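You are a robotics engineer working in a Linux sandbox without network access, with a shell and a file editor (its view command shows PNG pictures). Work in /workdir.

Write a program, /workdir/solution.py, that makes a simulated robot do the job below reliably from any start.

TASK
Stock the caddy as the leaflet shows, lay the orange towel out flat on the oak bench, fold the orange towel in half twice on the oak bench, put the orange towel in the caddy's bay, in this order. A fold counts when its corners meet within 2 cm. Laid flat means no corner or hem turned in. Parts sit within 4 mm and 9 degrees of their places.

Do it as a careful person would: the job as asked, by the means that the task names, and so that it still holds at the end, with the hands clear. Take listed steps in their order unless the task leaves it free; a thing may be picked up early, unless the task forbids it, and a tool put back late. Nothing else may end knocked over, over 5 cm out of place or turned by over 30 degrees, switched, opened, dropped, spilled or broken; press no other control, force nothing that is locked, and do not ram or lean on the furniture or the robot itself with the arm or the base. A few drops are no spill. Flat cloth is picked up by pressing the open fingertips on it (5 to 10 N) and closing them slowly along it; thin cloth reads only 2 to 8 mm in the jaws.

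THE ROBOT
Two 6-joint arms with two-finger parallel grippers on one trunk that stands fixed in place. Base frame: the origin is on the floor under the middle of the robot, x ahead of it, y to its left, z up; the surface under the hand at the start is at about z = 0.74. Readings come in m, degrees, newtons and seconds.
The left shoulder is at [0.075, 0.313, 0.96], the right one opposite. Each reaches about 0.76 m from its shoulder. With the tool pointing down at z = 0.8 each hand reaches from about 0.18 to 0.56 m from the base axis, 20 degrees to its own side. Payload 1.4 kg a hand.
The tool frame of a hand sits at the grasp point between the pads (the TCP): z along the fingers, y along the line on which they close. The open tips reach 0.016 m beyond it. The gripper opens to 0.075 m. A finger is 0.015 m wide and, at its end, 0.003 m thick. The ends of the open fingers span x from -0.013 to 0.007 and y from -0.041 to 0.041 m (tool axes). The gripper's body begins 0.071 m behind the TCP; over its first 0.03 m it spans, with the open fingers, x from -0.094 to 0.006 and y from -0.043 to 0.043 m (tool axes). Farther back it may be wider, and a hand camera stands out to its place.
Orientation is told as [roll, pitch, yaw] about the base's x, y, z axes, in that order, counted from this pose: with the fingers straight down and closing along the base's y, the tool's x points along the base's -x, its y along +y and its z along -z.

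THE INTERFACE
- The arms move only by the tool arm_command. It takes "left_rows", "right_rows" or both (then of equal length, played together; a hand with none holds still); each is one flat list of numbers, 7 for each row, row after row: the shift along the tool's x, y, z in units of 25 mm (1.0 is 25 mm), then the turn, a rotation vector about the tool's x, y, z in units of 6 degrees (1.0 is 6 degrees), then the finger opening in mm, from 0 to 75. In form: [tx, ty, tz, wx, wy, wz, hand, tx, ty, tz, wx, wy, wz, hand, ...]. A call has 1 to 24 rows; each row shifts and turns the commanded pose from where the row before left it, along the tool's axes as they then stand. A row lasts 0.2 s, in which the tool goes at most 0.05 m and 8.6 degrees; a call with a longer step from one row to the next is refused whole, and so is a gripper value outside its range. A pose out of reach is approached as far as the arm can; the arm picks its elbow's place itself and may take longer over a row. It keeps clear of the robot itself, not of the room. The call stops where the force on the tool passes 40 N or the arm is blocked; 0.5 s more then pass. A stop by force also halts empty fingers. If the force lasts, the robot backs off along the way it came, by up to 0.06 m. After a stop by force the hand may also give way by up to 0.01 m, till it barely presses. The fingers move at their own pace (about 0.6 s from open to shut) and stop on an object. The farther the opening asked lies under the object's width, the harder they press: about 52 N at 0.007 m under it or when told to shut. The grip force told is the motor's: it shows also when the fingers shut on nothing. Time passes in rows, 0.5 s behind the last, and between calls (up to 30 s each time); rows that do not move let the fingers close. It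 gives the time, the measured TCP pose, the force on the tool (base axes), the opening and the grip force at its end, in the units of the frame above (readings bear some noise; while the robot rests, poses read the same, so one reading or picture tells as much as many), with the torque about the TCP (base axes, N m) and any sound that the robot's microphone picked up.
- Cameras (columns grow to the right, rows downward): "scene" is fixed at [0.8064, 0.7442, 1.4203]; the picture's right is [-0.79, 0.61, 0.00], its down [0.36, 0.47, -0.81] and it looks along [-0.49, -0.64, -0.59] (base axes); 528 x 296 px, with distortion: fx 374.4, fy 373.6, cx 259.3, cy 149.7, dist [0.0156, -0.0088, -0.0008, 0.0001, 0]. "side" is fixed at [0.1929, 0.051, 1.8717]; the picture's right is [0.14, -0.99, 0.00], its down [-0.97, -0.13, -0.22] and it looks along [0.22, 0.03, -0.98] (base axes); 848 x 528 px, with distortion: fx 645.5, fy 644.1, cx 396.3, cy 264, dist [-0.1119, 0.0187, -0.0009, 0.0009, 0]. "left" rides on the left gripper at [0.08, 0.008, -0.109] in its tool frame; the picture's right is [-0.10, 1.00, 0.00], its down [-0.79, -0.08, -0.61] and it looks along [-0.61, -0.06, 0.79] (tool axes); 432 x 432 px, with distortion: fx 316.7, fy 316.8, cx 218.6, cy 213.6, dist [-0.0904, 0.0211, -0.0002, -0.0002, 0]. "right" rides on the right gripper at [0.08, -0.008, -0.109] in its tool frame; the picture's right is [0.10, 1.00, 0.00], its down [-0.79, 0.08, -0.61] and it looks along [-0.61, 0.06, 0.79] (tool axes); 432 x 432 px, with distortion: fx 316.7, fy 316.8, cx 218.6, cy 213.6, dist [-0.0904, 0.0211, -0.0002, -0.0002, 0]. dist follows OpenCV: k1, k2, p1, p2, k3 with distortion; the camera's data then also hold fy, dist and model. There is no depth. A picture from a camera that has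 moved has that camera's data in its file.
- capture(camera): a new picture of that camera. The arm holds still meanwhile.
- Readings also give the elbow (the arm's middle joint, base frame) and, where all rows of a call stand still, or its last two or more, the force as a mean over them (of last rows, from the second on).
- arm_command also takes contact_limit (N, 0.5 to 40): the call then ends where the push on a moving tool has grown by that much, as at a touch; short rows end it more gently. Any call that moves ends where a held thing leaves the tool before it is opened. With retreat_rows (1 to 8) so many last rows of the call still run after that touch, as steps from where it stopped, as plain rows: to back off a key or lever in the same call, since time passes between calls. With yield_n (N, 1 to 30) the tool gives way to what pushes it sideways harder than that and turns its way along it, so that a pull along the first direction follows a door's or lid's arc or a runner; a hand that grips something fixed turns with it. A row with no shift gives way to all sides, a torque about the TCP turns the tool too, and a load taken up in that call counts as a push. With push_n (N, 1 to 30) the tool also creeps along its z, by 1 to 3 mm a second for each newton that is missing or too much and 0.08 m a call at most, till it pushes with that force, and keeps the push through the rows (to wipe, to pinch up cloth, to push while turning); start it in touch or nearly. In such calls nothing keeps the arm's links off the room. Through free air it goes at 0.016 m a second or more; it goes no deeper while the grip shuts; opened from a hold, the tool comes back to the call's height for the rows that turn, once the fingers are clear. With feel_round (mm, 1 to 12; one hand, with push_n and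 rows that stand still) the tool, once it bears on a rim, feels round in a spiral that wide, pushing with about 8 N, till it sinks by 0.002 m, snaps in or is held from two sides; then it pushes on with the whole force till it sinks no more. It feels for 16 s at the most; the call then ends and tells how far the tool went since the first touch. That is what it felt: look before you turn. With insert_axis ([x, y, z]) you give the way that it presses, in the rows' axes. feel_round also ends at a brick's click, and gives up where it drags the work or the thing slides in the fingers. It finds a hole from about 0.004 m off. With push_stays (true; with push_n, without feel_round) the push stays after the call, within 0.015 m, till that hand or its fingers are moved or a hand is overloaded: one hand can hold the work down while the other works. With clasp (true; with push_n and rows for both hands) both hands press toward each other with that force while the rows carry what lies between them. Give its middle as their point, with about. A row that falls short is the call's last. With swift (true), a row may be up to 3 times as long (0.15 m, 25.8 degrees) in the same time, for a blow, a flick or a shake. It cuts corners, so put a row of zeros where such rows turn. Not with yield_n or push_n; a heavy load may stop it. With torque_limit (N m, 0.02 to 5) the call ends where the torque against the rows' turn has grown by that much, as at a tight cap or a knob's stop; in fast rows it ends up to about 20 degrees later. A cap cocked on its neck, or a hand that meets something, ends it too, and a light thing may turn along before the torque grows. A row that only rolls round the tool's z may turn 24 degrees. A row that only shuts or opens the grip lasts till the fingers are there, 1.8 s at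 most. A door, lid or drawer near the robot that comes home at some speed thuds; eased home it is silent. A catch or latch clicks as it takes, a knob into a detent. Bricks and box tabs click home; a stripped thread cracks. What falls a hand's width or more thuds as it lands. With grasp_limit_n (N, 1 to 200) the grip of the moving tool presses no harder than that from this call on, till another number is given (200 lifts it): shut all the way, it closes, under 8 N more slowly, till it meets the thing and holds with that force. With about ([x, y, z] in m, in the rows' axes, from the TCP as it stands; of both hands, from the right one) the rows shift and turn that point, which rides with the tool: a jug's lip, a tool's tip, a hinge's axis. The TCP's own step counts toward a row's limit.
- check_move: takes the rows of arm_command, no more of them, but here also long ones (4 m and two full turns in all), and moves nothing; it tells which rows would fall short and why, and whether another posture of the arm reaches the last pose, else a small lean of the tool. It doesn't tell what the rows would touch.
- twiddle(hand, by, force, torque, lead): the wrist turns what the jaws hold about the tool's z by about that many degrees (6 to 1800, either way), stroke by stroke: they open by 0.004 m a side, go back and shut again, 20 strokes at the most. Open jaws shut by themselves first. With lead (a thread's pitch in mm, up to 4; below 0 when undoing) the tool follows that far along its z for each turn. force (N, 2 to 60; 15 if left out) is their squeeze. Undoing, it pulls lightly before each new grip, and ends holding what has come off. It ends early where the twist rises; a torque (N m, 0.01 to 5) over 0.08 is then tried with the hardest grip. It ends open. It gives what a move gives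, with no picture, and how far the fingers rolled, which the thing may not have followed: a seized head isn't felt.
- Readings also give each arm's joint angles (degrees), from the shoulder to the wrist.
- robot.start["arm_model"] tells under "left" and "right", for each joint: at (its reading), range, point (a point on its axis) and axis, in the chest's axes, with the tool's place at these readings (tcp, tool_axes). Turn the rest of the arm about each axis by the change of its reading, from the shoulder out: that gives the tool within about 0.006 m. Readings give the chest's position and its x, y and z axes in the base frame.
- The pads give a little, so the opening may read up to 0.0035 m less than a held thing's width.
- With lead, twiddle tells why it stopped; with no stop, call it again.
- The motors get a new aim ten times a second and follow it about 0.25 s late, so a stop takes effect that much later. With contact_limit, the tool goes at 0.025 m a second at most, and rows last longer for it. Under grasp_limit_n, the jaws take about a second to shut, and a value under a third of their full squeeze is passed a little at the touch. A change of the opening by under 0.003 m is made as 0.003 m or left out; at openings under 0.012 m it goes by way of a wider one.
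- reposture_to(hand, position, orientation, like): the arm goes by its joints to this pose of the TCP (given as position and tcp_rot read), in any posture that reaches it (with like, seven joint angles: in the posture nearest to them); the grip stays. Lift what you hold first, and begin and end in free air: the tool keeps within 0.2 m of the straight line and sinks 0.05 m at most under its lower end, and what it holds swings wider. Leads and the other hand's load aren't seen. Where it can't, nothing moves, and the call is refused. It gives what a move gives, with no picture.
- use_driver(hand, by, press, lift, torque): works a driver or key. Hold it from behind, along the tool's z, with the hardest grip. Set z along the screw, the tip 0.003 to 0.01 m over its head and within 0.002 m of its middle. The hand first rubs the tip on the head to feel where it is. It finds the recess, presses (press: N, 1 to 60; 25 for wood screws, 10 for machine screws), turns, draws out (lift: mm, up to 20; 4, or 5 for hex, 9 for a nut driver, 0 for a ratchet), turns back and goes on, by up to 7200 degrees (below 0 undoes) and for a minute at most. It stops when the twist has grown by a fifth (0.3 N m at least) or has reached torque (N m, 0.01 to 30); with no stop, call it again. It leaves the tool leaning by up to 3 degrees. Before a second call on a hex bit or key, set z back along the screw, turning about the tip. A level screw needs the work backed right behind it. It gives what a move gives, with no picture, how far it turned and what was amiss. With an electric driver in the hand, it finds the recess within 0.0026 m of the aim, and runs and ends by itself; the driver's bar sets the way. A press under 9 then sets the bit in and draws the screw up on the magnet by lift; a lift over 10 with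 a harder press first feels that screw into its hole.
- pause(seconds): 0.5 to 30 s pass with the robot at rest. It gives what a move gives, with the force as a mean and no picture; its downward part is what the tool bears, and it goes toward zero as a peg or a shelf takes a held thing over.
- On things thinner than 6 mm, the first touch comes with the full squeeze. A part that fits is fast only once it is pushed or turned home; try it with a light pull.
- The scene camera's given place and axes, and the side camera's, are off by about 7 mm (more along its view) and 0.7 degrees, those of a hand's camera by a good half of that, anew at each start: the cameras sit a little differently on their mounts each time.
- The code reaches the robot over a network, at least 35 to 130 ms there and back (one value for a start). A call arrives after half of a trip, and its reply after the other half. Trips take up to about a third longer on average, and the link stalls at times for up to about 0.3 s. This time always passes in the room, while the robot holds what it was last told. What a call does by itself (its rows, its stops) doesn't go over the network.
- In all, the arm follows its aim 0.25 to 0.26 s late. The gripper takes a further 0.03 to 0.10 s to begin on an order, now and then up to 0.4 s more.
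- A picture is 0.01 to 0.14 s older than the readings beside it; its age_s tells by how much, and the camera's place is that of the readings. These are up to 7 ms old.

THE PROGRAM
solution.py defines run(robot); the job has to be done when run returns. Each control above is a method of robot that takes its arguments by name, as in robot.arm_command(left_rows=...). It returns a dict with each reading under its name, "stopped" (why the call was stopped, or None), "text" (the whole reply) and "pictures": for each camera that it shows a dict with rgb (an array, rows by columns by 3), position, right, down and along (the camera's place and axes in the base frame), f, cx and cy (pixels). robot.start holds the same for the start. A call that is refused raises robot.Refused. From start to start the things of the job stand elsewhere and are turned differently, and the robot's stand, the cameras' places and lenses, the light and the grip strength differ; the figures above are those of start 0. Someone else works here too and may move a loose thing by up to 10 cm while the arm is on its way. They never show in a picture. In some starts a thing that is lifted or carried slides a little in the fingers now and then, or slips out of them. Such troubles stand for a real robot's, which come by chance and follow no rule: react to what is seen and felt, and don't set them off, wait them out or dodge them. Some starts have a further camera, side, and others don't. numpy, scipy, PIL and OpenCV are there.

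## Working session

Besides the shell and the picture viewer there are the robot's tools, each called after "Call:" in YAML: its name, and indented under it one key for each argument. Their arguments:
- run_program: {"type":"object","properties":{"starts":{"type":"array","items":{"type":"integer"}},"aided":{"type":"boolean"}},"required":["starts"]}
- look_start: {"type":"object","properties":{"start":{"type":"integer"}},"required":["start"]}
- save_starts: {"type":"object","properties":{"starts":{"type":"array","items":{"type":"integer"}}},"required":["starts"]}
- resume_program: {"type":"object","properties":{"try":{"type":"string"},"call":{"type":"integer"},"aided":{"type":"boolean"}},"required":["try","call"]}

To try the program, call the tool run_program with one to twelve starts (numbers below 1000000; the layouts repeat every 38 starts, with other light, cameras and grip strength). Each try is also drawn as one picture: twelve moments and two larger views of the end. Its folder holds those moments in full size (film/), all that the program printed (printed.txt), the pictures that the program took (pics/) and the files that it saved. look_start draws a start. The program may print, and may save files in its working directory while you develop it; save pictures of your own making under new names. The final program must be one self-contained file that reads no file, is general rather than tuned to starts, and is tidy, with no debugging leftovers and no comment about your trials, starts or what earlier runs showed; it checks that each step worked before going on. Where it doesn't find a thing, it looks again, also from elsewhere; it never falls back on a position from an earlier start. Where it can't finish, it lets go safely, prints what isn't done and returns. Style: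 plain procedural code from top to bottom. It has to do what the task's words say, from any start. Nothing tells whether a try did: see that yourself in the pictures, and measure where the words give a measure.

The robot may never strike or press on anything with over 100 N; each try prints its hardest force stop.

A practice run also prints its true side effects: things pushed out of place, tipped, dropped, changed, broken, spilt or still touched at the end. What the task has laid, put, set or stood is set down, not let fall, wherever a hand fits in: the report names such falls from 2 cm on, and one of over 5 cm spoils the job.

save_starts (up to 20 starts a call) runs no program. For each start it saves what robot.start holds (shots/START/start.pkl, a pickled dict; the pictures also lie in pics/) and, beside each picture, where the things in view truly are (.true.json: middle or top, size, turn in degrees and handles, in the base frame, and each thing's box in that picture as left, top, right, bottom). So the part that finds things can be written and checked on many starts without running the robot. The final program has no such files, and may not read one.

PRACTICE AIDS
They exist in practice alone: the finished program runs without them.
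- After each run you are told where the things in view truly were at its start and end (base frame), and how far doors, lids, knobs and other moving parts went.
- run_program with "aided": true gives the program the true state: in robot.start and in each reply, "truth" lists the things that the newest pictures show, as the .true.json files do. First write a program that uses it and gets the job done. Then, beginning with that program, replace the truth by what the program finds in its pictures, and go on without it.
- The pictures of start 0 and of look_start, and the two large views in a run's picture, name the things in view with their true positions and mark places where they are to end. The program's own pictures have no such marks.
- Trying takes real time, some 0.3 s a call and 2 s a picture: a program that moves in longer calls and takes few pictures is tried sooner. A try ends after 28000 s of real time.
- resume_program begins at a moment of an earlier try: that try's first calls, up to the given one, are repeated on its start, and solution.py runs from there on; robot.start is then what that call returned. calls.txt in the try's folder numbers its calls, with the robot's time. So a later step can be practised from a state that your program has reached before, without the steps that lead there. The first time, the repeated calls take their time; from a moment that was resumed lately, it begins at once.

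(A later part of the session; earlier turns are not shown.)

```bash
cd /workdir && sed -n 1,420p src/towel.py
```

```text
# ---------------------------------------------------------------- seeing the towel

SIDE = 0.31
FINE = 0.002
CLOTH_Z = BENCH_Z + 0.003


def cloth_map(views, middle, z=CLOTH_Z):
    """The towel as seen from above: its mask on a fine grid, how deep inside it each cell lies, and its outline, anticlockwise."""
    span = np.arange(-0.32, 0.32, FINE)
    origin = np.array([middle[0] + span[0], middle[1] + span[0], z])
    share, seen = share_of(views, "orange", np.stack(np.broadcast_arrays(middle[0] + span[:, None], middle[1] + span[None, :], z), -1))
    labels, count = ndimage.label(ndimage.binary_closing(ndimage.binary_opening(share > 0.5, iterations=2), iterations=2))
    if not count or np.bincount(labels.ravel())[1:].max() * FINE ** 2 < 0.004:
        return None
    mask = ndimage.binary_erosion(ndimage.binary_fill_holes(labels == 1 + np.argmax(np.bincount(labels.ravel())[1:])))
    cells = max(cv2.findContours(mask.T.astype(np.uint8), cv2.RETR_EXTERNAL, cv2.CHAIN_APPROX_NONE)[0], key=len)[::-1, 0]
    ring = ndimage.gaussian_filter1d(cells * FINE, 1.0, axis=0, mode="wrap")
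    run = np.concatenate([[0], np.cumsum(np.linalg.norm(np.roll(ring, -1, 0) - ring, axis=1))])
    outline = np.column_stack([np.interp(np.arange(0, run[-1], FINE), run[:-1], ring[:, k], period=run[-1]) for k in (0, 1)])
    return {"origin": origin, "mask": mask, "outline": origin + np.pad(outline, ((0, 0), (0, 1))), "area": mask.sum() * FINE ** 2,
            "depth": FINE * (ndimage.distance_transform_edt(mask) - ndimage.distance_transform_edt(~mask)).astype(np.float32),
            "middle": origin + np.append(np.argwhere(mask).mean(0) * FINE, 0), "unseen": int((ndimage.binary_dilation(mask, iterations=3) & ~mask & (seen == 0)).sum())}


def depth_in(cloth, points):
    """How far inside the towel's outline the points lie."""
    return sample(cloth["depth"] + 1, (np.asarray(points) - cloth["origin"])[..., 1::-1] / FINE) - 1


def corners_of(cloth, reach=0.026):
    """The sharp corners of the outline: place, angle, and the ways along the two edges."""
    outline, k = cloth["outline"], round(reach / FINE)
    after, before = np.roll(outline, -k, 0) - outline, np.roll(outline, k, 0) - outline
    angle = np.degrees(np.arctan2(np.cross(after, before)[:, 2], (after * before).sum(1))) % 360
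    sharpest = np.nonzero((angle == ndimage.minimum_filter1d(angle, 2 * k + 1, mode="wrap")) & (angle < 135))[0]
    return [{"at": outline[i] - 0.002 * unit(after[i] + before[i]), "angle": angle[i], "index": i} for i in sharpest]


def whole_hems(cloth):
    """The stretches of the outline that are straight, as long as a side and end in corners: how far each is from that, and its ends, anticlockwise."""
    corners, hems = corners_of(cloth), []
    for a in corners:
        for b in corners:
            chord = b["at"] - a["at"]
            if abs(np.linalg.norm(chord) - SIDE) < 0.025 and max(a["angle"], b["angle"]) < 122:
                between = np.roll(cloth["outline"], -a["index"], 0)[:(b["index"] - a["index"]) % len(cloth["outline"])]
                bend = np.abs((between - a["at"]) @ cross(UP, unit(chord))).max()
                if bend < 0.025:
                    hems.append((150 * abs(np.linalg.norm(chord) - SIDE + 0.005) + 80 * bend + 0.04 * (abs(a["angle"] - 95) + abs(b["angle"] - 95)), a["at"], b["at"]))
    return hems


def box_of(cloth):
    """The four corners, anticlockwise, of the straight sides that best fit the outline."""
    outline = cloth["outline"]
    box = np.pad(cv2.boxPoints(cv2.minAreaRect((outline[:, :2] * 1000).astype(np.float32))) / 1000.0, ((0, 0), (0, 1))) + outline[0, 2] * UP
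    box = box[np.argsort([bearing(corner - box.mean(0)) for corner in box])]
    normals, offsets = [], []
    for a, b in zip(box, np.roll(box, -1, 0)):
        along, inward = ((outline - a) @ np.column_stack([unit(b - a), cross(UP, unit(b - a))])).T
        own = (np.abs(along / np.linalg.norm(b - a) - 0.5) < 0.4) & (inward < 0.3 * np.linalg.norm(box - np.roll(box, 1, 0), axis=1).min())
        slope, start = np.polyfit(along[own], inward[own], 1) if own.sum() > 5 else (0.0, 0.0)
        normals.append(cross(UP, unit(b - a)) - slope * unit(b - a))
        offsets.append(normals[-1] @ a + start)
    return np.array([np.linalg.solve([normals[k - 1], normals[k], UP], [offsets[k - 1], offsets[k], outline[0, 2]]) for k in range(4)])


def shows_as(cloth, least, most):
    """Whether the towel fills a box whose short and long sides lie between these lengths."""
    box = box_of(cloth)
    sides = np.linalg.norm(box - np.roll(box, 1, 0), axis=1).reshape(2, 2)
    sides = sides[:, np.argsort(sides.sum(0))]
    log('shape', np.round(box[:, :2], 3).tolist(), (sides.T * 1000).round().tolist(), depth_in(cloth, box).round(3), round(cloth['area'] / sides.mean(0).prod(), 3))  #dev
    return (sides > least).all() and (sides < most).all() and cloth["area"] > 0.97 * sides.mean(0).prod() and depth_in(cloth, box).min() > -0.013


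def is_flat(cloth):
    """Whether the towel shows as its whole square, with no corner or hem turned in."""
    return shows_as(cloth, SIDE - 0.012, SIDE + 0.016)


def note_towel(middle, way=heading(0), half=(SIDE / 2, SIDE / 2), height=0.05):
    state["things"]["towel"] = {"name": "towel", "at": np.array([*middle[:2], BENCH_Z]), "axes": rot(UP * math.radians(bearing(way))), "half": np.array(half), "top": BENCH_Z + height}


def see_towel(z=CLOTH_Z):
    """Both hands look down on the towel in turn. Where it isn't, they look over the bench for it."""
    for _ in range(3):
        views, middle = [], state["things"].get("towel", {}).get("at")
        for hand in OTHER if middle is not None else ():
            park(OTHER[hand])
            state["grip"][hand] = 75.0
            for shift, tilt in ((-0.05, -15), (0.06, -5)):
                views.append(look_at(hand, middle + [shift, 0, 0], -0.6 * bearing(middle - ARM_BASE[hand]), tilt, 0.38))
        park("right")
        cloth = cloth_map([view for view in views if view], middle, z) if any(views) else None
        if cloth:
            box = box_of(cloth)
            note_towel(box.mean(0), box[1] - box[0], np.linalg.norm(box[1:3] - box[:2], axis=1) / 2)
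            CLOTHS.append(cloth); snap('seen', ('side',) * ('side' in state['robot'].start['pictures']) or ('scene',))  #dev
            if cloth["unseen"] < 10 or np.linalg.norm(box.mean(0) - middle) < 0.03:
                return cloth
        else:
            park("left")
            note_heap(look_over(OUTLOOKS))
    return cloth


def edge_shift(view, start, end, outward):
    """How far outward of this line the view shows the towel's edge, or 0 if it doesn't show it."""
    steps = np.arange(-0.04, 0.04, 0.001)
    pixels = project(view, np.linspace(start, end, 16)[:, None] + steps[:, None] * outward)
    clear, orange = sample(view["clear"], pixels) > 0.99, sample(colour_mask(view, "orange"), pixels) > 0.5
    inside, beyond = (ndimage.minimum_filter1d(clear & part, 7, axis=1) for part in (orange, ~orange))
    found = np.array([steps[4 + np.argmax(row)] + 0.0005 for row in inside[:, :-8] & beyond[:, 8:] if row.any()])
    agreeing = max((found[np.abs(found - shift) < 0.003] for shift in found), key=len, default=[])
    log('edge', len(found), len(agreeing), np.round(np.mean(agreeing), 4) if len(agreeing) else '')  #dev
    return float(np.mean(agreeing)) if len(agreeing) >= 4 else 0.0


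# ---------------------------------------------------------------- handling cloth
# A hold is where the fingertips touch the cloth and how the hand is turned: x, y, z, yaw, tilt and lean.
# The tilt keeps both fingertips level; the lean raises the left one.

TIP = np.array([0.005, 0.0, 0.016])
RACK_ENDS = np.array([[x, y, -0.12] for x in (-0.094, 0.006) for y in (-0.1, 0.1)])
LOW_TILTS, HIGH_TILTS = range(-12, 43, 6), range(-11, 71, 9)
GOOD = 6.0
SIDES = {"left": 1, "right": -1}


def hold_pose(hold):
    R = rot(heading(hold[3]) * math.radians(hold[5])) @ tool_axes(hold[3], hold[4])
    return hold[:3] - R @ TIP, R


def hold_now(hand):
    p, R = tool_now(hand)
    yaw, lean, back = Rotation.from_matrix(R @ TOOL_DOWN.T).as_euler("ZXY", degrees=True)
    return np.array([*(p + R @ TIP), yaw, -back, lean])


def shifted(hold, shift):
    return hold + np.pad(shift, (0, 3))


def above(hold, height):
    return shifted(hold, height * UP)


def lead(stations, step=0.02, **options):
    """Leads the hands together through the stations, each of which gives a hold for every hand."""
    stations = [{hand: hold_now(hand) for hand in stations[0]}] + list(stations)
    paths = {hand: [] for hand in stations[0]}
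    for a, b in zip(stations, stations[1:]):
        count = max(steps_between(hold_pose(a[hand]), hold_pose(b[hand]), step) for hand in paths)
        for hand in paths:
            paths[hand] += [read_joints(hand, *hold_pose(hold)) for hold in np.linspace(a[hand], b[hand], count + 1)[1:]]
    return command(paths, **options)


def ease(hand, hold, opening=0.04):
    """The merit of a hold: the degrees that the joints have left there, or 1 for each 3 mm of clearance."""
    p, R = hold_pose(hold)
    reach, to_trunk = within_reach(hand, (p, R)), outside(*((p + RACK_ENDS @ R.T)[:, ::2] - [0.12, 0.87]).T).min()
    return min(reach, min(clearance(hand, (p, R), opening, None, ("towel", "bench")), to_trunk) / 0.003 - 2, GOOD) if reach > -8 else reach


def best_of(candidates, merits):
    """The first of the candidates whose least merit is the highest, after that merit."""
    best = -math.inf, None
    for candidate in candidates:
        least = GOOD
        for merit in merits(candidate):
            least = min(least, merit)
            if least <= best[0] + 0.1:
                break
        else:
            best = least, candidate
        if best[0] >= GOOD:
            break
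    return best


def hold_options(hand, places, tilt, tilts, opening=0.04):
    """Holds at these places, rows of cost, point, yaw and lean, with each tilt: their merits and the holds, the best first."""
    options = [(min(merit, 4 * merit) - cost - 0.04 * abs(hold[4] - tilt), hold) for cost, point, yaw, lean in places
               for hold in (np.array([*point, yaw, t, lean]) for t in tilts) for merit in [ease(hand, hold, opening)]]
    return sorted(options, key=lambda option: -option[0])[:40]


def best_station(options):
    """The holds, one from each hand's options, that suit best and keep the arms apart, after their merit."""
    if len(options) == 1:
        return next((choices[0][0], {hand: choices[0][1]}) for hand, choices in options.items())
    left, right = ([(merit, hold, arm_balls(hand, read_joints(hand, *hold_pose(hold)))) for merit, hold in options[hand]] for hand in OTHER)
    merit, a, b = max(((min(a[0], b[0]) + 0.5 * max(a[0], b[0]) + 1000 * min(apart(a[2], b[2]) - 0.012, 0), a[1], b[1]) for a in left for b in right), key=lambda choice: choice[0])
    return merit / 1.5, {"left": a, "right": b}


def station(wishes, twists=(0, -12, 12, -28, 28), leans=(1.0, 0.6, 0.3, 0.0)):
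    """The holds nearest to the wished ones that the hands can take, at the same points."""
    tilts = LOW_TILTS if min(wish[2] for wish in wishes.values()) < 0.8 else HIGH_TILTS
    merit, holds = best_station({hand: hold_options(hand, [(0.1 * abs(twist) + 0.08 * abs(lean - wish[5]), wish[:3], wish[3] + twist, lean)
                                                           for twist in twists for lean in {part * wish[5] for part in leans}], wish[4], tilts) for hand, wish in wishes.items()})
    log('station', round(merit, 1), {h[0]: np.round(v, 3).tolist() for h, v in holds.items()})  #dev
    return holds


def pinch_places(cloth, corner, yaw, opening, margin):
    """For yaws about this one, the place nearest to the corner that has both open fingertips on the cloth."""
    span = np.arange(-0.08, 0.081, 0.002)
    points, places = corner + np.stack(np.meshgrid(span, span, [0.0]), -1).reshape(-1, 3), []
    for turn in range(-165, 166, 15):
        tips = [points + s * (opening / 2 + 0.002) * heading(yaw + turn + 90) + a * heading(yaw + turn) for s in (-1, 1) for a in (-0.002, 0.004)]
        far = np.linalg.norm(points - corner, axis=1) + (np.min([depth_in(cloth, tip) for tip in tips], axis=0) < margin)
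        places.append((0.05 * abs(turn) + 150 * max(0.0, far.min() - 0.5 * opening - 1.5 * margin), points[np.argmin(far)], yaw + turn, 0.0))
    return places


def bear_on(hand, hold, force):
    """Lowers the fingers in small steps till they rest, and bears on them."""
    for _ in range(8):
        gap = hold_now(hand)[2] - hold[2]
        if gap < 0.001 or (nudge(hand, min(gap, 0.004))[2] > -0.0008 and gap < 0.003):
            break
    for push in (2.0, force):
        for _ in range(4):
            if press(hand, TIP, push)[2] > -0.0012:
                break
    log('pressed', hand, np.round((hold_now(hand) - hold) * [1000, 1000, 1000, 1, 1, 1], 1), state['reply'][hand + '_contact_force'], extra())  #dev


def touch_down(hand, hold, opening, force):
    """Sets the open fingers on the cloth. False if the hand doesn't get there."""
    state["grip"][hand] = 1000 * opening
    travel(hand, hold_pose(above(hold, 0.03)), ("towel",))
    lead([{hand: above(hold, 0.012)}], 0.008)
    settle(hand, hold_pose(above(hold, 0.008))[0], 0.0015)
    if np.linalg.norm((hold_now(hand) - hold)[:3]) > 0.02:
        return False
    bear_on(hand, hold, force)
    return True


def close_on(holds, force, keep_still=np.zeros(3)):
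    """Closes the fingers slowly along the cloth, but for those on the side keep_still. Gives the holds as they then are."""
    for _ in range(3):
        rows, count = {}, int(max(width_now(hand) for hand in holds) / 0.004) + 1
        for hand in holds:
            (p, R), width, closing = state["aim"][hand], width_now(hand), heading(holds[hand][3] + 90)
            shift = width / 2 * np.sign(closing @ keep_still) * closing
            state["aim"][hand], state["grip"][hand] = (p + shift, R), 0.0
            rows[hand] = [[*(shift @ R / count / 0.025), 0, 0, 0, 1000 * w] for w in np.linspace(width, 0, count + 1)[1:]] + [STILL + [0.0]] * 2
        if not play(rows, grasp_limit_n=200):
            break
        for hand in holds:
            state["grip"][hand] = 1000 * width_now(hand)
            press(hand, TIP, force)
    for hand in holds: log('closed', hand, np.round((hold_now(hand) - holds[hand]) * [1000, 1000, 1000, 1, 1, 1], 1), state['reply'][hand + '_contact_force'], width_now(hand), extra())  #dev
    return {hand: np.array([*hold_now(hand)[:2], *hold[2:]]) for hand, hold in holds.items()}


def has_cloth(hands, least):
    return all(width_now(hand) > least for hand in hands)


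def release(hands, opening, way, sweep=0.04):
    """Opens the fingers just over the bench, strokes what they held flat along the way, and lifts the hands."""
    holds = {hand: hold_now(hand) for hand in hands}
    for hand in holds:
        state["grip"][hand] = 1000 * opening
    for ahead, height in ((min(0.35 * opening, sweep), 0.003), (sweep, 0.008)):
        lead([{hand: shifted(hold, ahead * way + height * UP) * [1, 1, 1, 1, 1, 1 - 0.6 * ahead / sweep] for hand, hold in holds.items()}], 0.008, touching=True)
    lead([{hand: above(hold_now(hand), 0.05) for hand in holds}], 0.01)


def pinch(holds, opening, force, inward, least):
    """Presses the open fingers on the cloth, closes the outer one along it and lifts a little.

    Gives the holds with the fingers shut where the inner one stood, or lets go again if the jaws hold too little."""
    if all(touch_down(hand, hold, opening, force) for hand, hold in holds.items()):
        for hand in holds: look(hand)  #dev
        closing = {hand: heading(hold[3] + 90) for hand, hold in holds.items()}
        inner = {hand: hold_now(hand)[:2] + opening / 2 * np.sign(closing[hand] @ inward) * closing[hand][:2] for hand in holds}
        lead([{hand: above(hold, 0.01) for hand, hold in close_on(holds, force, inward).items()}], 0.004)
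        if has_cloth(holds, least):
            return {hand: np.array([*inner[hand], *hold[2:]]) for hand, hold in holds.items()}
    log('PINCH FAILED', [width_now(hand) for hand in holds])  #dev
    release(holds, opening, -inward, 0.015)
    return None


def carry(stations, least, step=0.015):
    """Leads the hands through the stations with the cloth. False if they lose it or don't get there."""
    for _ in range(3):
        if not lead(stations, step, touching=True) or not has_cloth(stations[0], least):
            break
        away = [sum(np.linalg.norm((hold_now(hand) - hold)[:3]) for hand, hold in holds.items()) for holds in stations]
        stations = stations[min(int(np.argmin(away)) + 1, len(stations) - 1):]
    return has_cloth(stations[0], least) and all(np.linalg.norm((hold_now(hand) - hold)[:3]) < 0.04 for hand, hold in stations[-1].items())


# ---------------------------------------------------------------- making room

def patch_points(middle, ahead):
    span = np.linspace(-SIDE / 2, SIDE / 2, 11)
    return middle + np.array([[a, b] for a in span for b in span if max(abs(a), abs(b)) > SIDE / 2 - 0.001]) @ [ahead, cross(UP, ahead)]


def best_patch():
    """The best patch of the bench for the spread towel: its merit, its middle and the way that its far hem faces."""
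    def merits(patch):
        _, middle, ahead = patch
        yield GOOD - 25 * max(0.0, middle[1] - 0.08)
        for without, more in ((("leaflet",), 0.0), ((), 0.008)):
            room = gaps(patch_points(middle, ahead), ("bench", "towel") + without).min() + more
            yield min(room / 0.004, (room - 0.01) / 0.0005)
        for hand, side in (("right", -1), ("left", 1)):
            holds = [np.array([*(middle + (SIDE / 2 - 0.012) * ahead + side * (SIDE / 2 - inset) * cross(UP, ahead)), bearing(ahead) - side * yaw, tilt, 0])
                     for inset in (0.025, 0.055) for yaw, tilt in ((90, 12), (75, 24), (60, 18), (60, 30), (45, 24), (45, 30), (45, 36))]
            yield best_of(holds, lambda hold: [3 + ease(hand, hold)])[0]

    liked = max(state["front"] + 0.018, 0.27)
    patches = [(abs(y) + 0.006 * abs(turn) + 3 * abs(near - liked), np.array([near + SIDE / 2 * (1 + math.sin(math.radians(abs(turn)))), y, CLOTH_Z]), heading(turn))
               for turn in (0, -6, 6, -12, 12) for near in liked + np.arange(-0.035, 0.03, 0.007) if near > state["front"] + 0.008 for y in np.arange(-0.1, 0.2, 0.008)]
    merit, (_, middle, ahead) = best_of(sorted(patches, key=lambda patch: patch[0]), merits)
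    return merit, middle, ahead


def see_tray():
    """Finds the tray anew."""
    park("right")
    for distance in (0.33, 0.42):
        at = state["things"]["tray"]["at"]
        views = [view for turn in (-25, 25) for view in [look_at("left", at, turn, -5, distance)] if view]
        tray = views and find_tray(views, at)
        log('tray', tray and (tray['at'].round(3), round(bearing(tray['axes'][:, 0])), round(tray['score'], 2)), TRUTH.get(NM['tray'], {}).get('centre'), TRUTH.get(NM['tray'], {}).get('yaw'))  #dev
        if tray:
            state["things"]["tray"] = dict(tray, name="tray")
            return True
    return False


def slide_tray(goal):
    """The left hand takes the empty tray by the middle of a long wall and slides it to the goal."""
    for _ in range(3):
        tray = state["things"].pop("tray")
        shift, across = goal - tray["at"], tray["axes"][:, 1] * np.sign(tray["axes"][1, 1])
        wall = tray["at"] + (TRAY_HALF[1] - 0.003) * across + 0.007 * UP
        hold = best_of([np.array([*wall, bearing(across) - 90, tilt, 0]) for tilt in sorted(LOW_TILTS, key=abs)], lambda hold: (ease("left", hold), ease("left", shifted(hold, shift))))[1]
        state["things"]["tray"], state["grip"]["left"] = tray, 40.0
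        travel("left", hold_pose(above(hold, 0.04)))
        lead([{"left": above(hold, 0.004)}], 0.008)
        settle("left", hold_pose(hold)[0], 0.0015)
        set_grip(["left"], 0.0, grasp_limit_n=200)
        log('tray held', width_now('left'), state['reply']['left_contact_force']); look('left')  #dev
        lead([{"left": shifted(hold_now("left"), shift + 0.001 * UP)}], 0.008, touching=True)
        look('left')  #dev
        set_grip(["left"], 0.03)
        lead([{"left": above(hold_now("left"), 0.05)}], 0.01)
        tray["at"] = goal
        if see_tray() and np.linalg.norm(state["things"]["tray"]["at"] - goal) < 0.015:
            return True
    return False


def make_room():
    """Chooses the patch for the towel, and slides the tray aside if it leaves too little room."""
    seen = "tray" in state["things"] and see_tray()
    merit, *patch = best_patch()
    if seen and merit < GOOD - 0.5:
        tray = state["things"].pop("tray")
        better, *wider = best_patch()
        state["things"]["tray"] = tray
        if better > merit + 0.5:
            state["tray home"] = tray["at"]
            places = [tray["at"] + [0, y, 0] for y in np.arange(0.02, max(0.03, state["left end"] - 0.06 - tray["at"][1]), 0.01)]
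            slide_tray(max(places, key=lambda at: min(gap_to_box(dict(tray, at=at), TRAY_HALF, TRAY_TOP, patch_points(*wider)).min(), 0.045)))
            merit, *patch = best_patch()
    log('patch', merit, patch)  #dev
    return patch


# ---------------------------------------------------------------- laying flat
# Two corners are pinched, and the towel is hung from them, drawn taut and led down a slope, so that its free end lands
# first. From a heap that leaves a hem straight, and hung by a whole hem the towel lies flat.

SLOPE = ((-0.18, 0.337), (-0.18, 0.302), (-0.11, 0.257), (0.0, 0.147), (0.105, 0.037), (0.135, 0.003))
CORNER_PINCHES = ((0.04, 0.008), (0.055, 0.012), (0.07, 0.014))


def plan_hanging(cloth, a, b, ahead, opening, margin):
    """The holds at these two corners, after their merit, and the way that the towel is then laid."""
    plans = [(-math.inf, None, None)]
    for corners, way in (({"left": b, "right": a}, ahead), ({"left": a, "right": b}, -ahead)):
        yaw = bearing(corners["left"] - corners["right"]) - 90
        if abs(wrap(yaw - bearing(ahead))) < 115:
            merit, holds = best_station({hand: hold_options(hand, pinch_places(cloth, corners[hand], yaw - 12 * side, opening, margin), 15, LOW_TILTS, opening)
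                                         for hand, side in SIDES.items()})
            plans.append((merit - 0.01 * abs(wrap(yaw - bearing(ahead))), holds, way))
    return max(plans, key=lambda plan: plan[0])


def hang_and_lay(holds, way, middle, ahead, opening):
    """Hangs the towel from the holds and lays it on the patch, the held hem facing that way."""
    chord, start = (holds["left"] - holds["right"])[:3], (holds["left"] + holds["right"])[:3] / 2
    span, turn, least = np.linalg.norm(chord), wrap(bearing(ahead) + 90 - bearing(chord)), PINCHES[1][2]
    turns = {hand: np.clip(wrap(hold[3] + turn - bearing(ahead)), -50, 50) + bearing(ahead) - hold[3] for hand, hold in holds.items()}
    slope = [middle + along * way + height * UP for along, height in SLOPE]

    def pair(point, width, part=1.0):
        return station({hand: np.array([*(point + side * width / 2 * heading(bearing(chord) + part * turn)), holds[hand][3] + part * turns[hand], 25, 0]) for hand, side in SIDES.items()})

    pivot = np.array([0.42, 0.6 * middle[1], CLOTH_Z])
    done = carry([pair(start + min(1.0, 2 * part) * (pivot - start) + height * UP, span - 0.01 * part, part)
                  for part, height in ((0.0, 0.06), (0.25, 0.16), (0.5, 0.23), (0.75, 0.28), (1.0, 0.31))] + [pair(slope[0], span - 0.01)], least, 0.02)
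```

```bash
cd /workdir && sed -n 420,630p src/towel.py && cat src/job.py && cat src/dev.py
```

```text
                  for part, height in ((0.0, 0.06), (0.25, 0.16), (0.5, 0.23), (0.75, 0.28), (1.0, 0.31))] + [pair(slope[0], span - 0.01)], least, 0.02)
    snap('hung', ('scene',))  #dev
    top = pair(slope[0], span + 0.02)
    for wanted in np.arange(span, 0.45, 0.012):
        lead([{hand: shifted(top[hand], side * (wanted - span - 0.02) / 2 * cross(UP, ahead)) for hand, side in SIDES.items()}], touching=True)
        taut = np.linalg.norm((hold_now("left") - hold_now("right"))[:3])
        log('span', round(wanted, 3), round(taut, 4), width_now('left'), width_now('right'))  #dev
        if wanted - taut > 0.011 or not has_cloth(holds, least):
            break
    snap('taut', ('scene',))  #dev
    lead([pair(point, min(taut, SIDE)) for point in slope[1:]], touching=True)
    snap('lain', ('scene',))  #dev
    release(holds, opening, way)
    note_towel(middle, ahead)
    return done


def corner_pairs(cloth, facing, held):
    """Pairs of corners to hang the towel by, after their faults: whole hems but the one last held, and the outermost corners to each side."""
    pairs = [(fault + 6 * (held is not None and cross(unit(b - a), UP) @ held > 0.7), a, b) for fault, a, b in whole_hems(cloth)]
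    points = np.array([corner["at"] for corner in corners_of(cloth)] if len(corners_of(cloth)) > 2 else cloth["outline"])
    for quarter in range(4):
        a, b = (points[np.argmax(points @ heading(facing + 90 * quarter + side))] for side in (-45, 45))
        pairs += [(9 + 2 * quarter, a, b)] * bool(np.linalg.norm(b - a) > 0.12)
    return sorted(pairs, key=lambda pair: pair[0])


def lay_flat(middle, ahead):
    """Spreads the towel on the patch. Gives it as it is then seen, or None."""
    misses, lays, held = 0, 0, None
    for _ in range(12):
        cloth = see_towel()
        if not cloth or (is_flat(cloth) and np.linalg.norm(cloth["middle"] - middle) < 0.04):
            return cloth
        opening, margin = CORNER_PINCHES[misses % 3]
        plans = []
        for fault, a, b in corner_pairs(cloth, 15 + 90 * (lays + misses // 3), held):
            if not plans or 0.3 * GOOD - fault > max(plan[0] for plan in plans):
                merit, holds, way = plan_hanging(cloth, a, b, ahead, opening, margin)
                plans.append((min(merit, 0.3 * merit) - fault, holds, way))
                log('pair', round(fault, 1), a[:2].round(3), b[:2].round(3), round(merit, 1), holds and {h[0]: v[[0, 1, 3, 4]].round(3).tolist() for h, v in holds.items()})  #dev
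        _, holds, way = max(plans, key=lambda plan: plan[0], default=(0, None, None))
        holds = holds and pinch(holds, opening, 8, np.zeros(3), PINCHES[1][2])
        if holds:
            snap('pinched', ('scene',))  #dev
            hang_and_lay(holds, way, middle, ahead, opening)
            misses, lays, held = 0, lays + 1, way
        else:
            misses += 1
    return None


# ---------------------------------------------------------------- folding
# A hem is pinched across, with the outer finger at its very edge, so that only a curl stands in the jaws.
# It is carried over in an arc, and the hand leans on to lay that curl out flat.

ARC = ((0.14, 0.045), (0.37, 0.08), (0.63, 0.08), (0.84, 0.05), (0.97, 0.016), (1.0, 0.008))
PLY = 0.005
# By the number of layers: the opening, the push, and the least that the shut jaws read when they hold them all.
PINCHES = {1: (0.036, 7, 0.0016), 2: (0.046, 12, 0.0035), 4: (0.06, 12, 0.0065)}


def leaning(yaw, way, angle):
    """The lean that lays the hand over toward the way."""
    return -angle * float(heading(yaw + 90) @ way)


def edge_options(hand, points, outward, layers, twists, beyond=-0.001):
    """Holds across the edge at one of these points, the first liked best, with the outer finger on the bench so far beyond it."""
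    opening = PINCHES[layers][0]
    places = [(0.06 * abs(twist) + 0.8 * rank, edge + (beyond - opening / 2) * out + 0.0012 * (layers - 1) * UP, yaw, leaning(yaw, out, 3 * layers))
              for rank, edge in enumerate(points) for twist in twists for out in [heading(bearing(outward) + twist)] for side in (-90, 90) for yaw in [wrap(bearing(out) + side)]]
    return hold_options(hand, places, 10, LOW_TILTS, opening)


def mirrored(vector, way):
    return vector - 2 * (vector @ way) * way


def arc(holds, ends, way, parts):
    """The stations on which the hands carry a hem over to the ends."""
    stations = []
    for part, height in parts:
        wishes = {}
        for hand, hold in holds.items():
            yaw = hold[3] + part * wrap(bearing(mirrored(heading(hold[3]), way)) - hold[3])
            wishes[hand] = np.array([*(hold[:3] + part * (ends[hand] - hold[:3]) + height * UP), yaw, min(hold[4], 20), leaning(yaw, way, 35 * part)])
        stations.append(station(wishes))
    return stations


def turn_over(holds, ends, way, layers, edges):
    """Carries the held hem over. On the way each hand looks at the edges, rows of two ends and the way outward, that it is to meet."""
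    opening, _, least = PINCHES[layers]
    done = carry(arc(holds, ends, way, ARC[:4]), least)
    if done:
        for hand in holds:
            view, moved = look(hand), np.zeros(3)
            for start, end, outward in edges[hand]:
                moved += edge_shift(view, start + moved, end + moved, outward) * outward
            ends[hand] = ends[hand] + moved
        snap('over', ('scene',))  #dev
        stations = arc(holds, ends, way, ARC[4:])
        done = carry(stations, least, 0.01)
        for hand, hold in stations[-1].items():
            settle(hand, hold_pose(hold)[0], 0.002)
            log('down', hand, np.round(hold_now(hand), 4), np.round(hold, 4)); look(hand)  #dev
        snap('down', ('scene',))  #dev
    else:
        lead([station({hand: np.array([*hold_now(hand)[:2], CLOTH_Z + 0.03, holds[hand][3], 10, 0]) for hand in holds})], touching=True)
    release(holds, 0.6 * opening, way)
    return done


def fold_once(cloth):
    """Both hands take the far corners and lay them on the near ones."""
    box = box_of(cloth)
    near, far = (dict(zip(("right", "left"), sorted(part, key=lambda corner: corner[1]))) for part in np.split(box[np.argsort(box[:, 0])], 2))
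    way = unit(sum(near.values()) - sum(far.values()))
    outward = {hand: unit(far[hand] - far[OTHER[hand]]) for hand in far}
    options = {hand: edge_options(hand, far[hand] - np.outer((0.02, 0.04, 0.06), outward[hand]), -way, 1, side * np.arange(0, 46, 15)) for hand, side in SIDES.items()}
    opening, force, least = PINCHES[1]
    holds = pinch(best_station(options)[1], opening, force, way, least)
    if not holds:
        return False
    log('holds', holds); snap('1pinched', ('scene',))  #dev
    ends = {hand: near[hand] + mirrored(hold[:3] - far[hand], way) + 0.002 * way + PLY * UP for hand, hold in holds.items()}
    edges = {hand: [(corner - 0.02 * outward[hand], corner - 0.06 * outward[hand], way), (corner - 0.006 * way, corner - 0.04 * way, outward[hand])] for hand, corner in near.items()}
    note_towel(box.mean(0) + SIDE / 4 * way, way, (SIDE / 4, SIDE / 2))
    return turn_over(holds, ends, way, 1, edges)


def fold_again(cloth):
    """One hand takes the middle of the strip's end and lays it on the other end. Gives the way that the new fold faces."""
    box = box_of(cloth)
    right, left = (part[np.argsort(part[:, 0])] for part in np.split(box[np.argsort(box[:, 1])], 2))
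    plans = []
    for taken, met in ((right, left), (left, right)):
        way = unit(met.mean(0) - taken.mean(0))
        for hand in OTHER:
            merit, hold = edge_options(hand, [taken.mean(0)], -way, 2, (0, -12, 12))[0]
            end = (2, met.mean(0) - 0.02 * way + 0.03 * UP, hold[3], leaning(hold[3], way, 30))
            plans.append((min(merit, 2 + hold_options(hand, [end], 10, LOW_TILTS)[0][0]) + (way[1] > 0), hand, hold, taken, met, way))
    log('plans', [(round(p[0], 1), p[1]) for p in plans])  #dev
    _, hand, hold, taken, met, way = max(plans, key=lambda plan: plan[0])
    opening, force, least = PINCHES[2]
    holds = pinch({hand: hold}, opening, force, way, least)
    if not holds:
        return None
    log('holds', holds); snap('2pinched', ('scene',))  #dev
    ends = {hand: met[0] + mirrored(holds[hand][:3] - taken[0], way) + 0.002 * way + 2 * PLY * UP}
    note_towel(box.mean(0) + SIDE / 4 * way, way, (SIDE / 4, SIDE / 4))
    return -way if turn_over(holds, ends, way, 2, {hand: [(met[0], met[1], way)]}) else None


# ---------------------------------------------------------------- stowing
# The folded towel is taken by the middle of its last fold, where all layers are joined. It hangs from there,
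# and is led down a ramp into the bay, so that its hems land first.

RAMP = ((-0.095, 0.17), (-0.085, 0.135), (-0.04, 0.09), (0.015, 0.04), (0.035, 0.025))


def bay_middle():
    caddy = state["things"]["caddy"]
    return np.array([*(caddy["at"] + caddy["axes"][:, :2] @ BAY_MIDDLE[:2])[:2], CADDY_FLOOR])


def ramp_holds(yaw, way):
    """The holds on the ramp into the bay."""
    return [np.array([*(bay_middle() + ahead * way + height * UP), yaw, 10, leaning(yaw, way, angle)]) for (ahead, height), angle in zip(RAMP, (0, 0, 10, 20, 25))]


def plan_stowing(cloth, facing):
    """The right hand's hold on the last fold, after its merit; the way that this fold faces now, and in the bay."""
    box = box_of(cloth)
    fold = box[np.argsort(box @ facing)[2:]]
    outward = cross(unit(fold[0] - fold[1]), UP)
    outward, along, plans = outward * np.sign(outward @ facing), bearing(state["things"]["caddy"]["axes"][:, 0]), []
    for merit, hold in {round(hold[3]): (merit, hold) for merit, hold in edge_options("right", [fold.mean(0)], outward, 4, (0,), 0.004)[::-1]}.values():
        for way in (heading(along + quarter) for quarter in (0, 90, 180, 270)):
            turn = wrap(bearing(way) - bearing(outward))
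            ramp = [hold_options("right", [(0.0, step[:3], step[3], part * step[5]) for part in (1.0, 0.3)], 10, LOW_TILTS)[0][0] for step in ramp_holds(hold[3] + turn, way)[::2]]
            plans.append((min(merit, *ramp) - 0.01 * abs(turn), hold, outward, way))
    return max(plans, key=lambda plan: plan[0])


def stow(cloth, facing):
    """The right hand carries the twice folded towel into the caddy's bay."""
    merit, hold, outward, way = plan_stowing(cloth, facing)
    log('stow', merit, hold, way)  #dev
    opening, force, least = PINCHES[4]
    holds = pinch({"right": hold}, opening, force, -outward, least)
    if not holds:
        return False
    snap('3pinched', ('scene',)); look('right')  #dev
    ramp = [station({"right": step}) for step in ramp_holds(hold[3] + wrap(bearing(way) - bearing(outward)), way)]
    raised = np.array([*(holds["right"][:3] - 0.06 * outward + 0.16 * UP), hold[3], hold[4], 0])
    carry([station({"right": raised})], least)
    snap('3up', ('scene',)); look('right')  #dev
    carry(ramp[:1], least)
    snap('3over', ('scene',)); look('right')  #dev
    done = carry(ramp[1:], least, 0.01)
    snap('3down', ('scene',)); look('right')  #dev
    release(holds, 0.03, way, 0.035)
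    return done


# ---------------------------------------------------------------- the job

def see_caddy():
    """Finds the caddy anew."""
    park("left")
    for turn, tilt in ((0, 10), (45, 10)):
        view = look_at("right", np.mean([hole_of(name) for name in SUPPLIES], axis=0), turn, tilt, 0.3)
        seen = view and spot(view, "caddy")
        log('caddy', truth_of(seen) if seen else None)  #dev
        if seen:
            record(view, seen, 0.008)
            return True
    return look_for("caddy")


def fold_twice(cloth):
    """Folds the flat towel. Gives it as it is then seen and the way that the last fold faces, or None if a fold doesn't come right."""
    for _ in range(3):
        fold_once(cloth)
        cloth = see_towel(CLOTH_Z + PLY)
        if not cloth or not is_flat(cloth):
            break
    mark('fold1')  #dev
    if not cloth or not shows_as(cloth, (0.146, SIDE - 0.012), (0.165, SIDE + 0.017)):
        return None
    for _ in range(3):
        facing = fold_again(cloth)
        cloth = see_towel(CLOTH_Z + 2 * PLY)
        if not cloth or not shows_as(cloth, (0.146, SIDE - 0.012), (0.168, SIDE + 0.02)):
            break
    mark('fold2')  #dev
    return (cloth, facing) if cloth and facing is not None and shows_as(cloth, 0.14, 0.178) else None


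def do_job():
    """Gives what could not be done, or None."""
    if not survey():
        return "the caddy and the supplies were not found, so nothing is done"
    log('survey', layout(), {n: truth_of(t) for n, t in state['things'].items() if n in PROFILES or n == 'caddy'}, state.get('front'))  #dev
    for name in SUPPLIES:
        state['busy'] = name  #dev
        done = stock(name)
        log('STOCK', name, done, true_miss(name))  #dev
    mark('stocked')  #dev
    see_caddy()
    middle, ahead = make_room()
    mark('room')  #dev
    for _ in range(2):
        cloth = lay_flat(middle, ahead)
        if not cloth:
            return "the towel is not laid flat"
        mark('laid')  #dev
        folded = fold_twice(cloth)
        if folded:
            break
    else:
        return "the towel is not folded"
    see_caddy()
    stow(*folded)
    look_at('right', bay_middle(), 0, 0, 0.33)  #dev
    snap('end', ('scene',))  #dev
    if "tray home" in state:
        see_tray()
        slide_tray(state["tray home"])
    return None


def run(robot):
    begin(robot)
    print(do_job() or "done")
    for hand in OTHER:
        park(hand)


import pickle, time, traceback
LOG = []
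NM = dict(blue='blue screen spray', red='red air blower', white='white swab tube', yellow='yellow key brush', green='green gel tub', purple='purple lube bottle', pink='pink keycap puller', caddy='grey cleaning caddy', towel='orange towel', tray='beige supplies tray')
TRUTH = {}
np.set_printoptions(suppress=True, legacy='1.25', linewidth=300)
def log(*a):
    with open('log.txt', 'a') as f: print('%d' % state.get('reply', {}).get('time', 0), '#%d' % len(LOG), *a, file=f)
def extra():
    return ' | '.join(l[:260] for l in state['reply']['text'].split('\n') if not l.startswith(('left_', 'right_', 'time', 'chest', 'left joint', 'right joint', 'stopped')) and l.strip() and 'truth' not in l[:20])
def keep(view, reply):
    for t in reply.get('truth') or []:
        o = TRUTH.get(t['name'])
        if o and 'centre' in t and 'centre' in o and np.linalg.norm(np.subtract(t['centre'], o['centre'])) > 0.008 and t['name'] != NM.get(state.get('busy')):
            log('MOVED', t['name'], o['centre'], t['centre'], t.get('tilt'))
        TRUTH[t['name']] = t
    LOG.append(dict({k: view[k] for k in ('K', 'dist', 't', 'R', 'hand', 'joints', 'opening', 'tool')}, png=cv2.imencode('.png', view['rgb'])[1], truth=reply.get('truth'),
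                    held=state['held'][view['hand']], things={n: {k: v for k, v in t.items()} for n, t in state['things'].items()}, unknowns=dict(state['unknowns'])))
def truth_of(t):
    T = TRUTH.get(NM[t['name']])
    o = 'm%.2f n%d ' % (t['match'], len(t['edges'][0])) if 'match' in t else ''
    if not T: return o + str(np.round(t['at'], 3))
    c = t['at'] + (t['axes'][:, 2] * HEIGHTS[t['name']] / 2 if t['name'] in HEIGHTS else -0.014 * UP)
    return o + 'err' + str(np.round((c - T['centre']) * 1000, 1)) + ' tilt %s' % T.get('tilt')
def true_miss(name):
    T, C = TRUTH.get(NM[name]), TRUTH.get(NM['caddy'])
    if not T or not C: return ''
    h = np.array(C['centre']) + rot(UP * np.radians(C['yaw'])) @ [RINGS[name][0], RINGS[name][1], 0.014 + HEIGHTS[name] / 2]
    return 'miss' + str(np.round((T['centre'] - h) * 1000, 1)) + ' tilt %s' % T.get('tilt')
def save():
    pickle.dump(dict(log=LOG, snaps=SNAPS, cloths=CLOTHS, state={k: v for k, v in state.items() if k not in ('robot', 'reply')}), open('log.pkl', 'wb'))
def mark(name):
    state['reply'] = state['robot'].arm_command(left_rows=STILL + [state['grip']['left']])
    log('MARK', name, state['reply']['time'])
    pickle.dump({k: v for k, v in state.items() if k not in ('robot',)} | dict(reply={k: v for k, v in state['reply'].items() if k != 'pictures'}), open(name + '.pkl', 'wb'))
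LAYOUTS = {0: [0.407, -0.29], 1: [0.46, -0.345], 2: [0.507, -0.415], 3: [0.332, -0.326], 4: [0.535, -0.339], 5: [0.473, -0.293], 6: [0.451, -0.374], 7: [0.446, -0.377], 8: [0.414, -0.446], 9: [0.554, -0.425], 10: [0.499, -0.39], 11: [0.321, -0.293], 12: [0.472, -0.315], 13: [0.524, -0.368], 14: [0.444, -0.334], 15: [0.419, -0.312], 16: [0.461, -0.405], 17: [0.462, -0.335], 18: [0.511, -0.36], 19: [0.46, -0.437], 20: [0.478, -0.295], 21: [0.419, -0.318], 22: [0.439, -0.261], 23: [0.428, -0.438], 24: [0.416, -0.301], 25: [0.391, -0.383], 26: [0.465, -0.442], 27: [0.451, -0.306], 28: [0.369, -0.373], 29: [0.449, -0.355], 30: [0.365, -0.455], 31: [0.466, -0.382], 32: [0.475, -0.305], 33: [0.497, -0.355], 34: [0.469, -0.28], 35: [0.455, -0.198], 36: [0.455, -0.452], 37: [0.543, -0.425]}
def layout():
    c = state['things']['caddy']['at'][:2]
    return min(LAYOUTS, key=lambda i: np.linalg.norm(c - LAYOUTS[i]))
def snap(tag, cams=('side', 'scene')):
    for c in cams:
        r = state['robot'].capture(camera=c)
        for t in r.get('truth') or []: TRUTH[t['name']] = t
        SNAPS.append((tag, c, cv2.imencode('.png', r['pictures'][c]['rgb'])[1]))
    T = TRUTH.get(NM['towel'])
    if T: log('TOWEL', tag, (np.array(T['own_corners']) * 1000).round().astype(int).tolist(), T['lies_open'], T['top_z'], {k: v for k, v in T.items() if k not in ('name', 'centre', 'corners', 'own_corners', 'lies_open', 'top_z', 'box')} or '')
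SNAPS = []; CLOTHS = []
job = run
def run(robot):
    t0 = time.time()
    try:
        job(robot)
    except Exception:
        log(traceback.format_exc()); print('CRASH')
    log('END real', round(time.time() - t0), 'cpu', round(time.process_time()))
    save()
```

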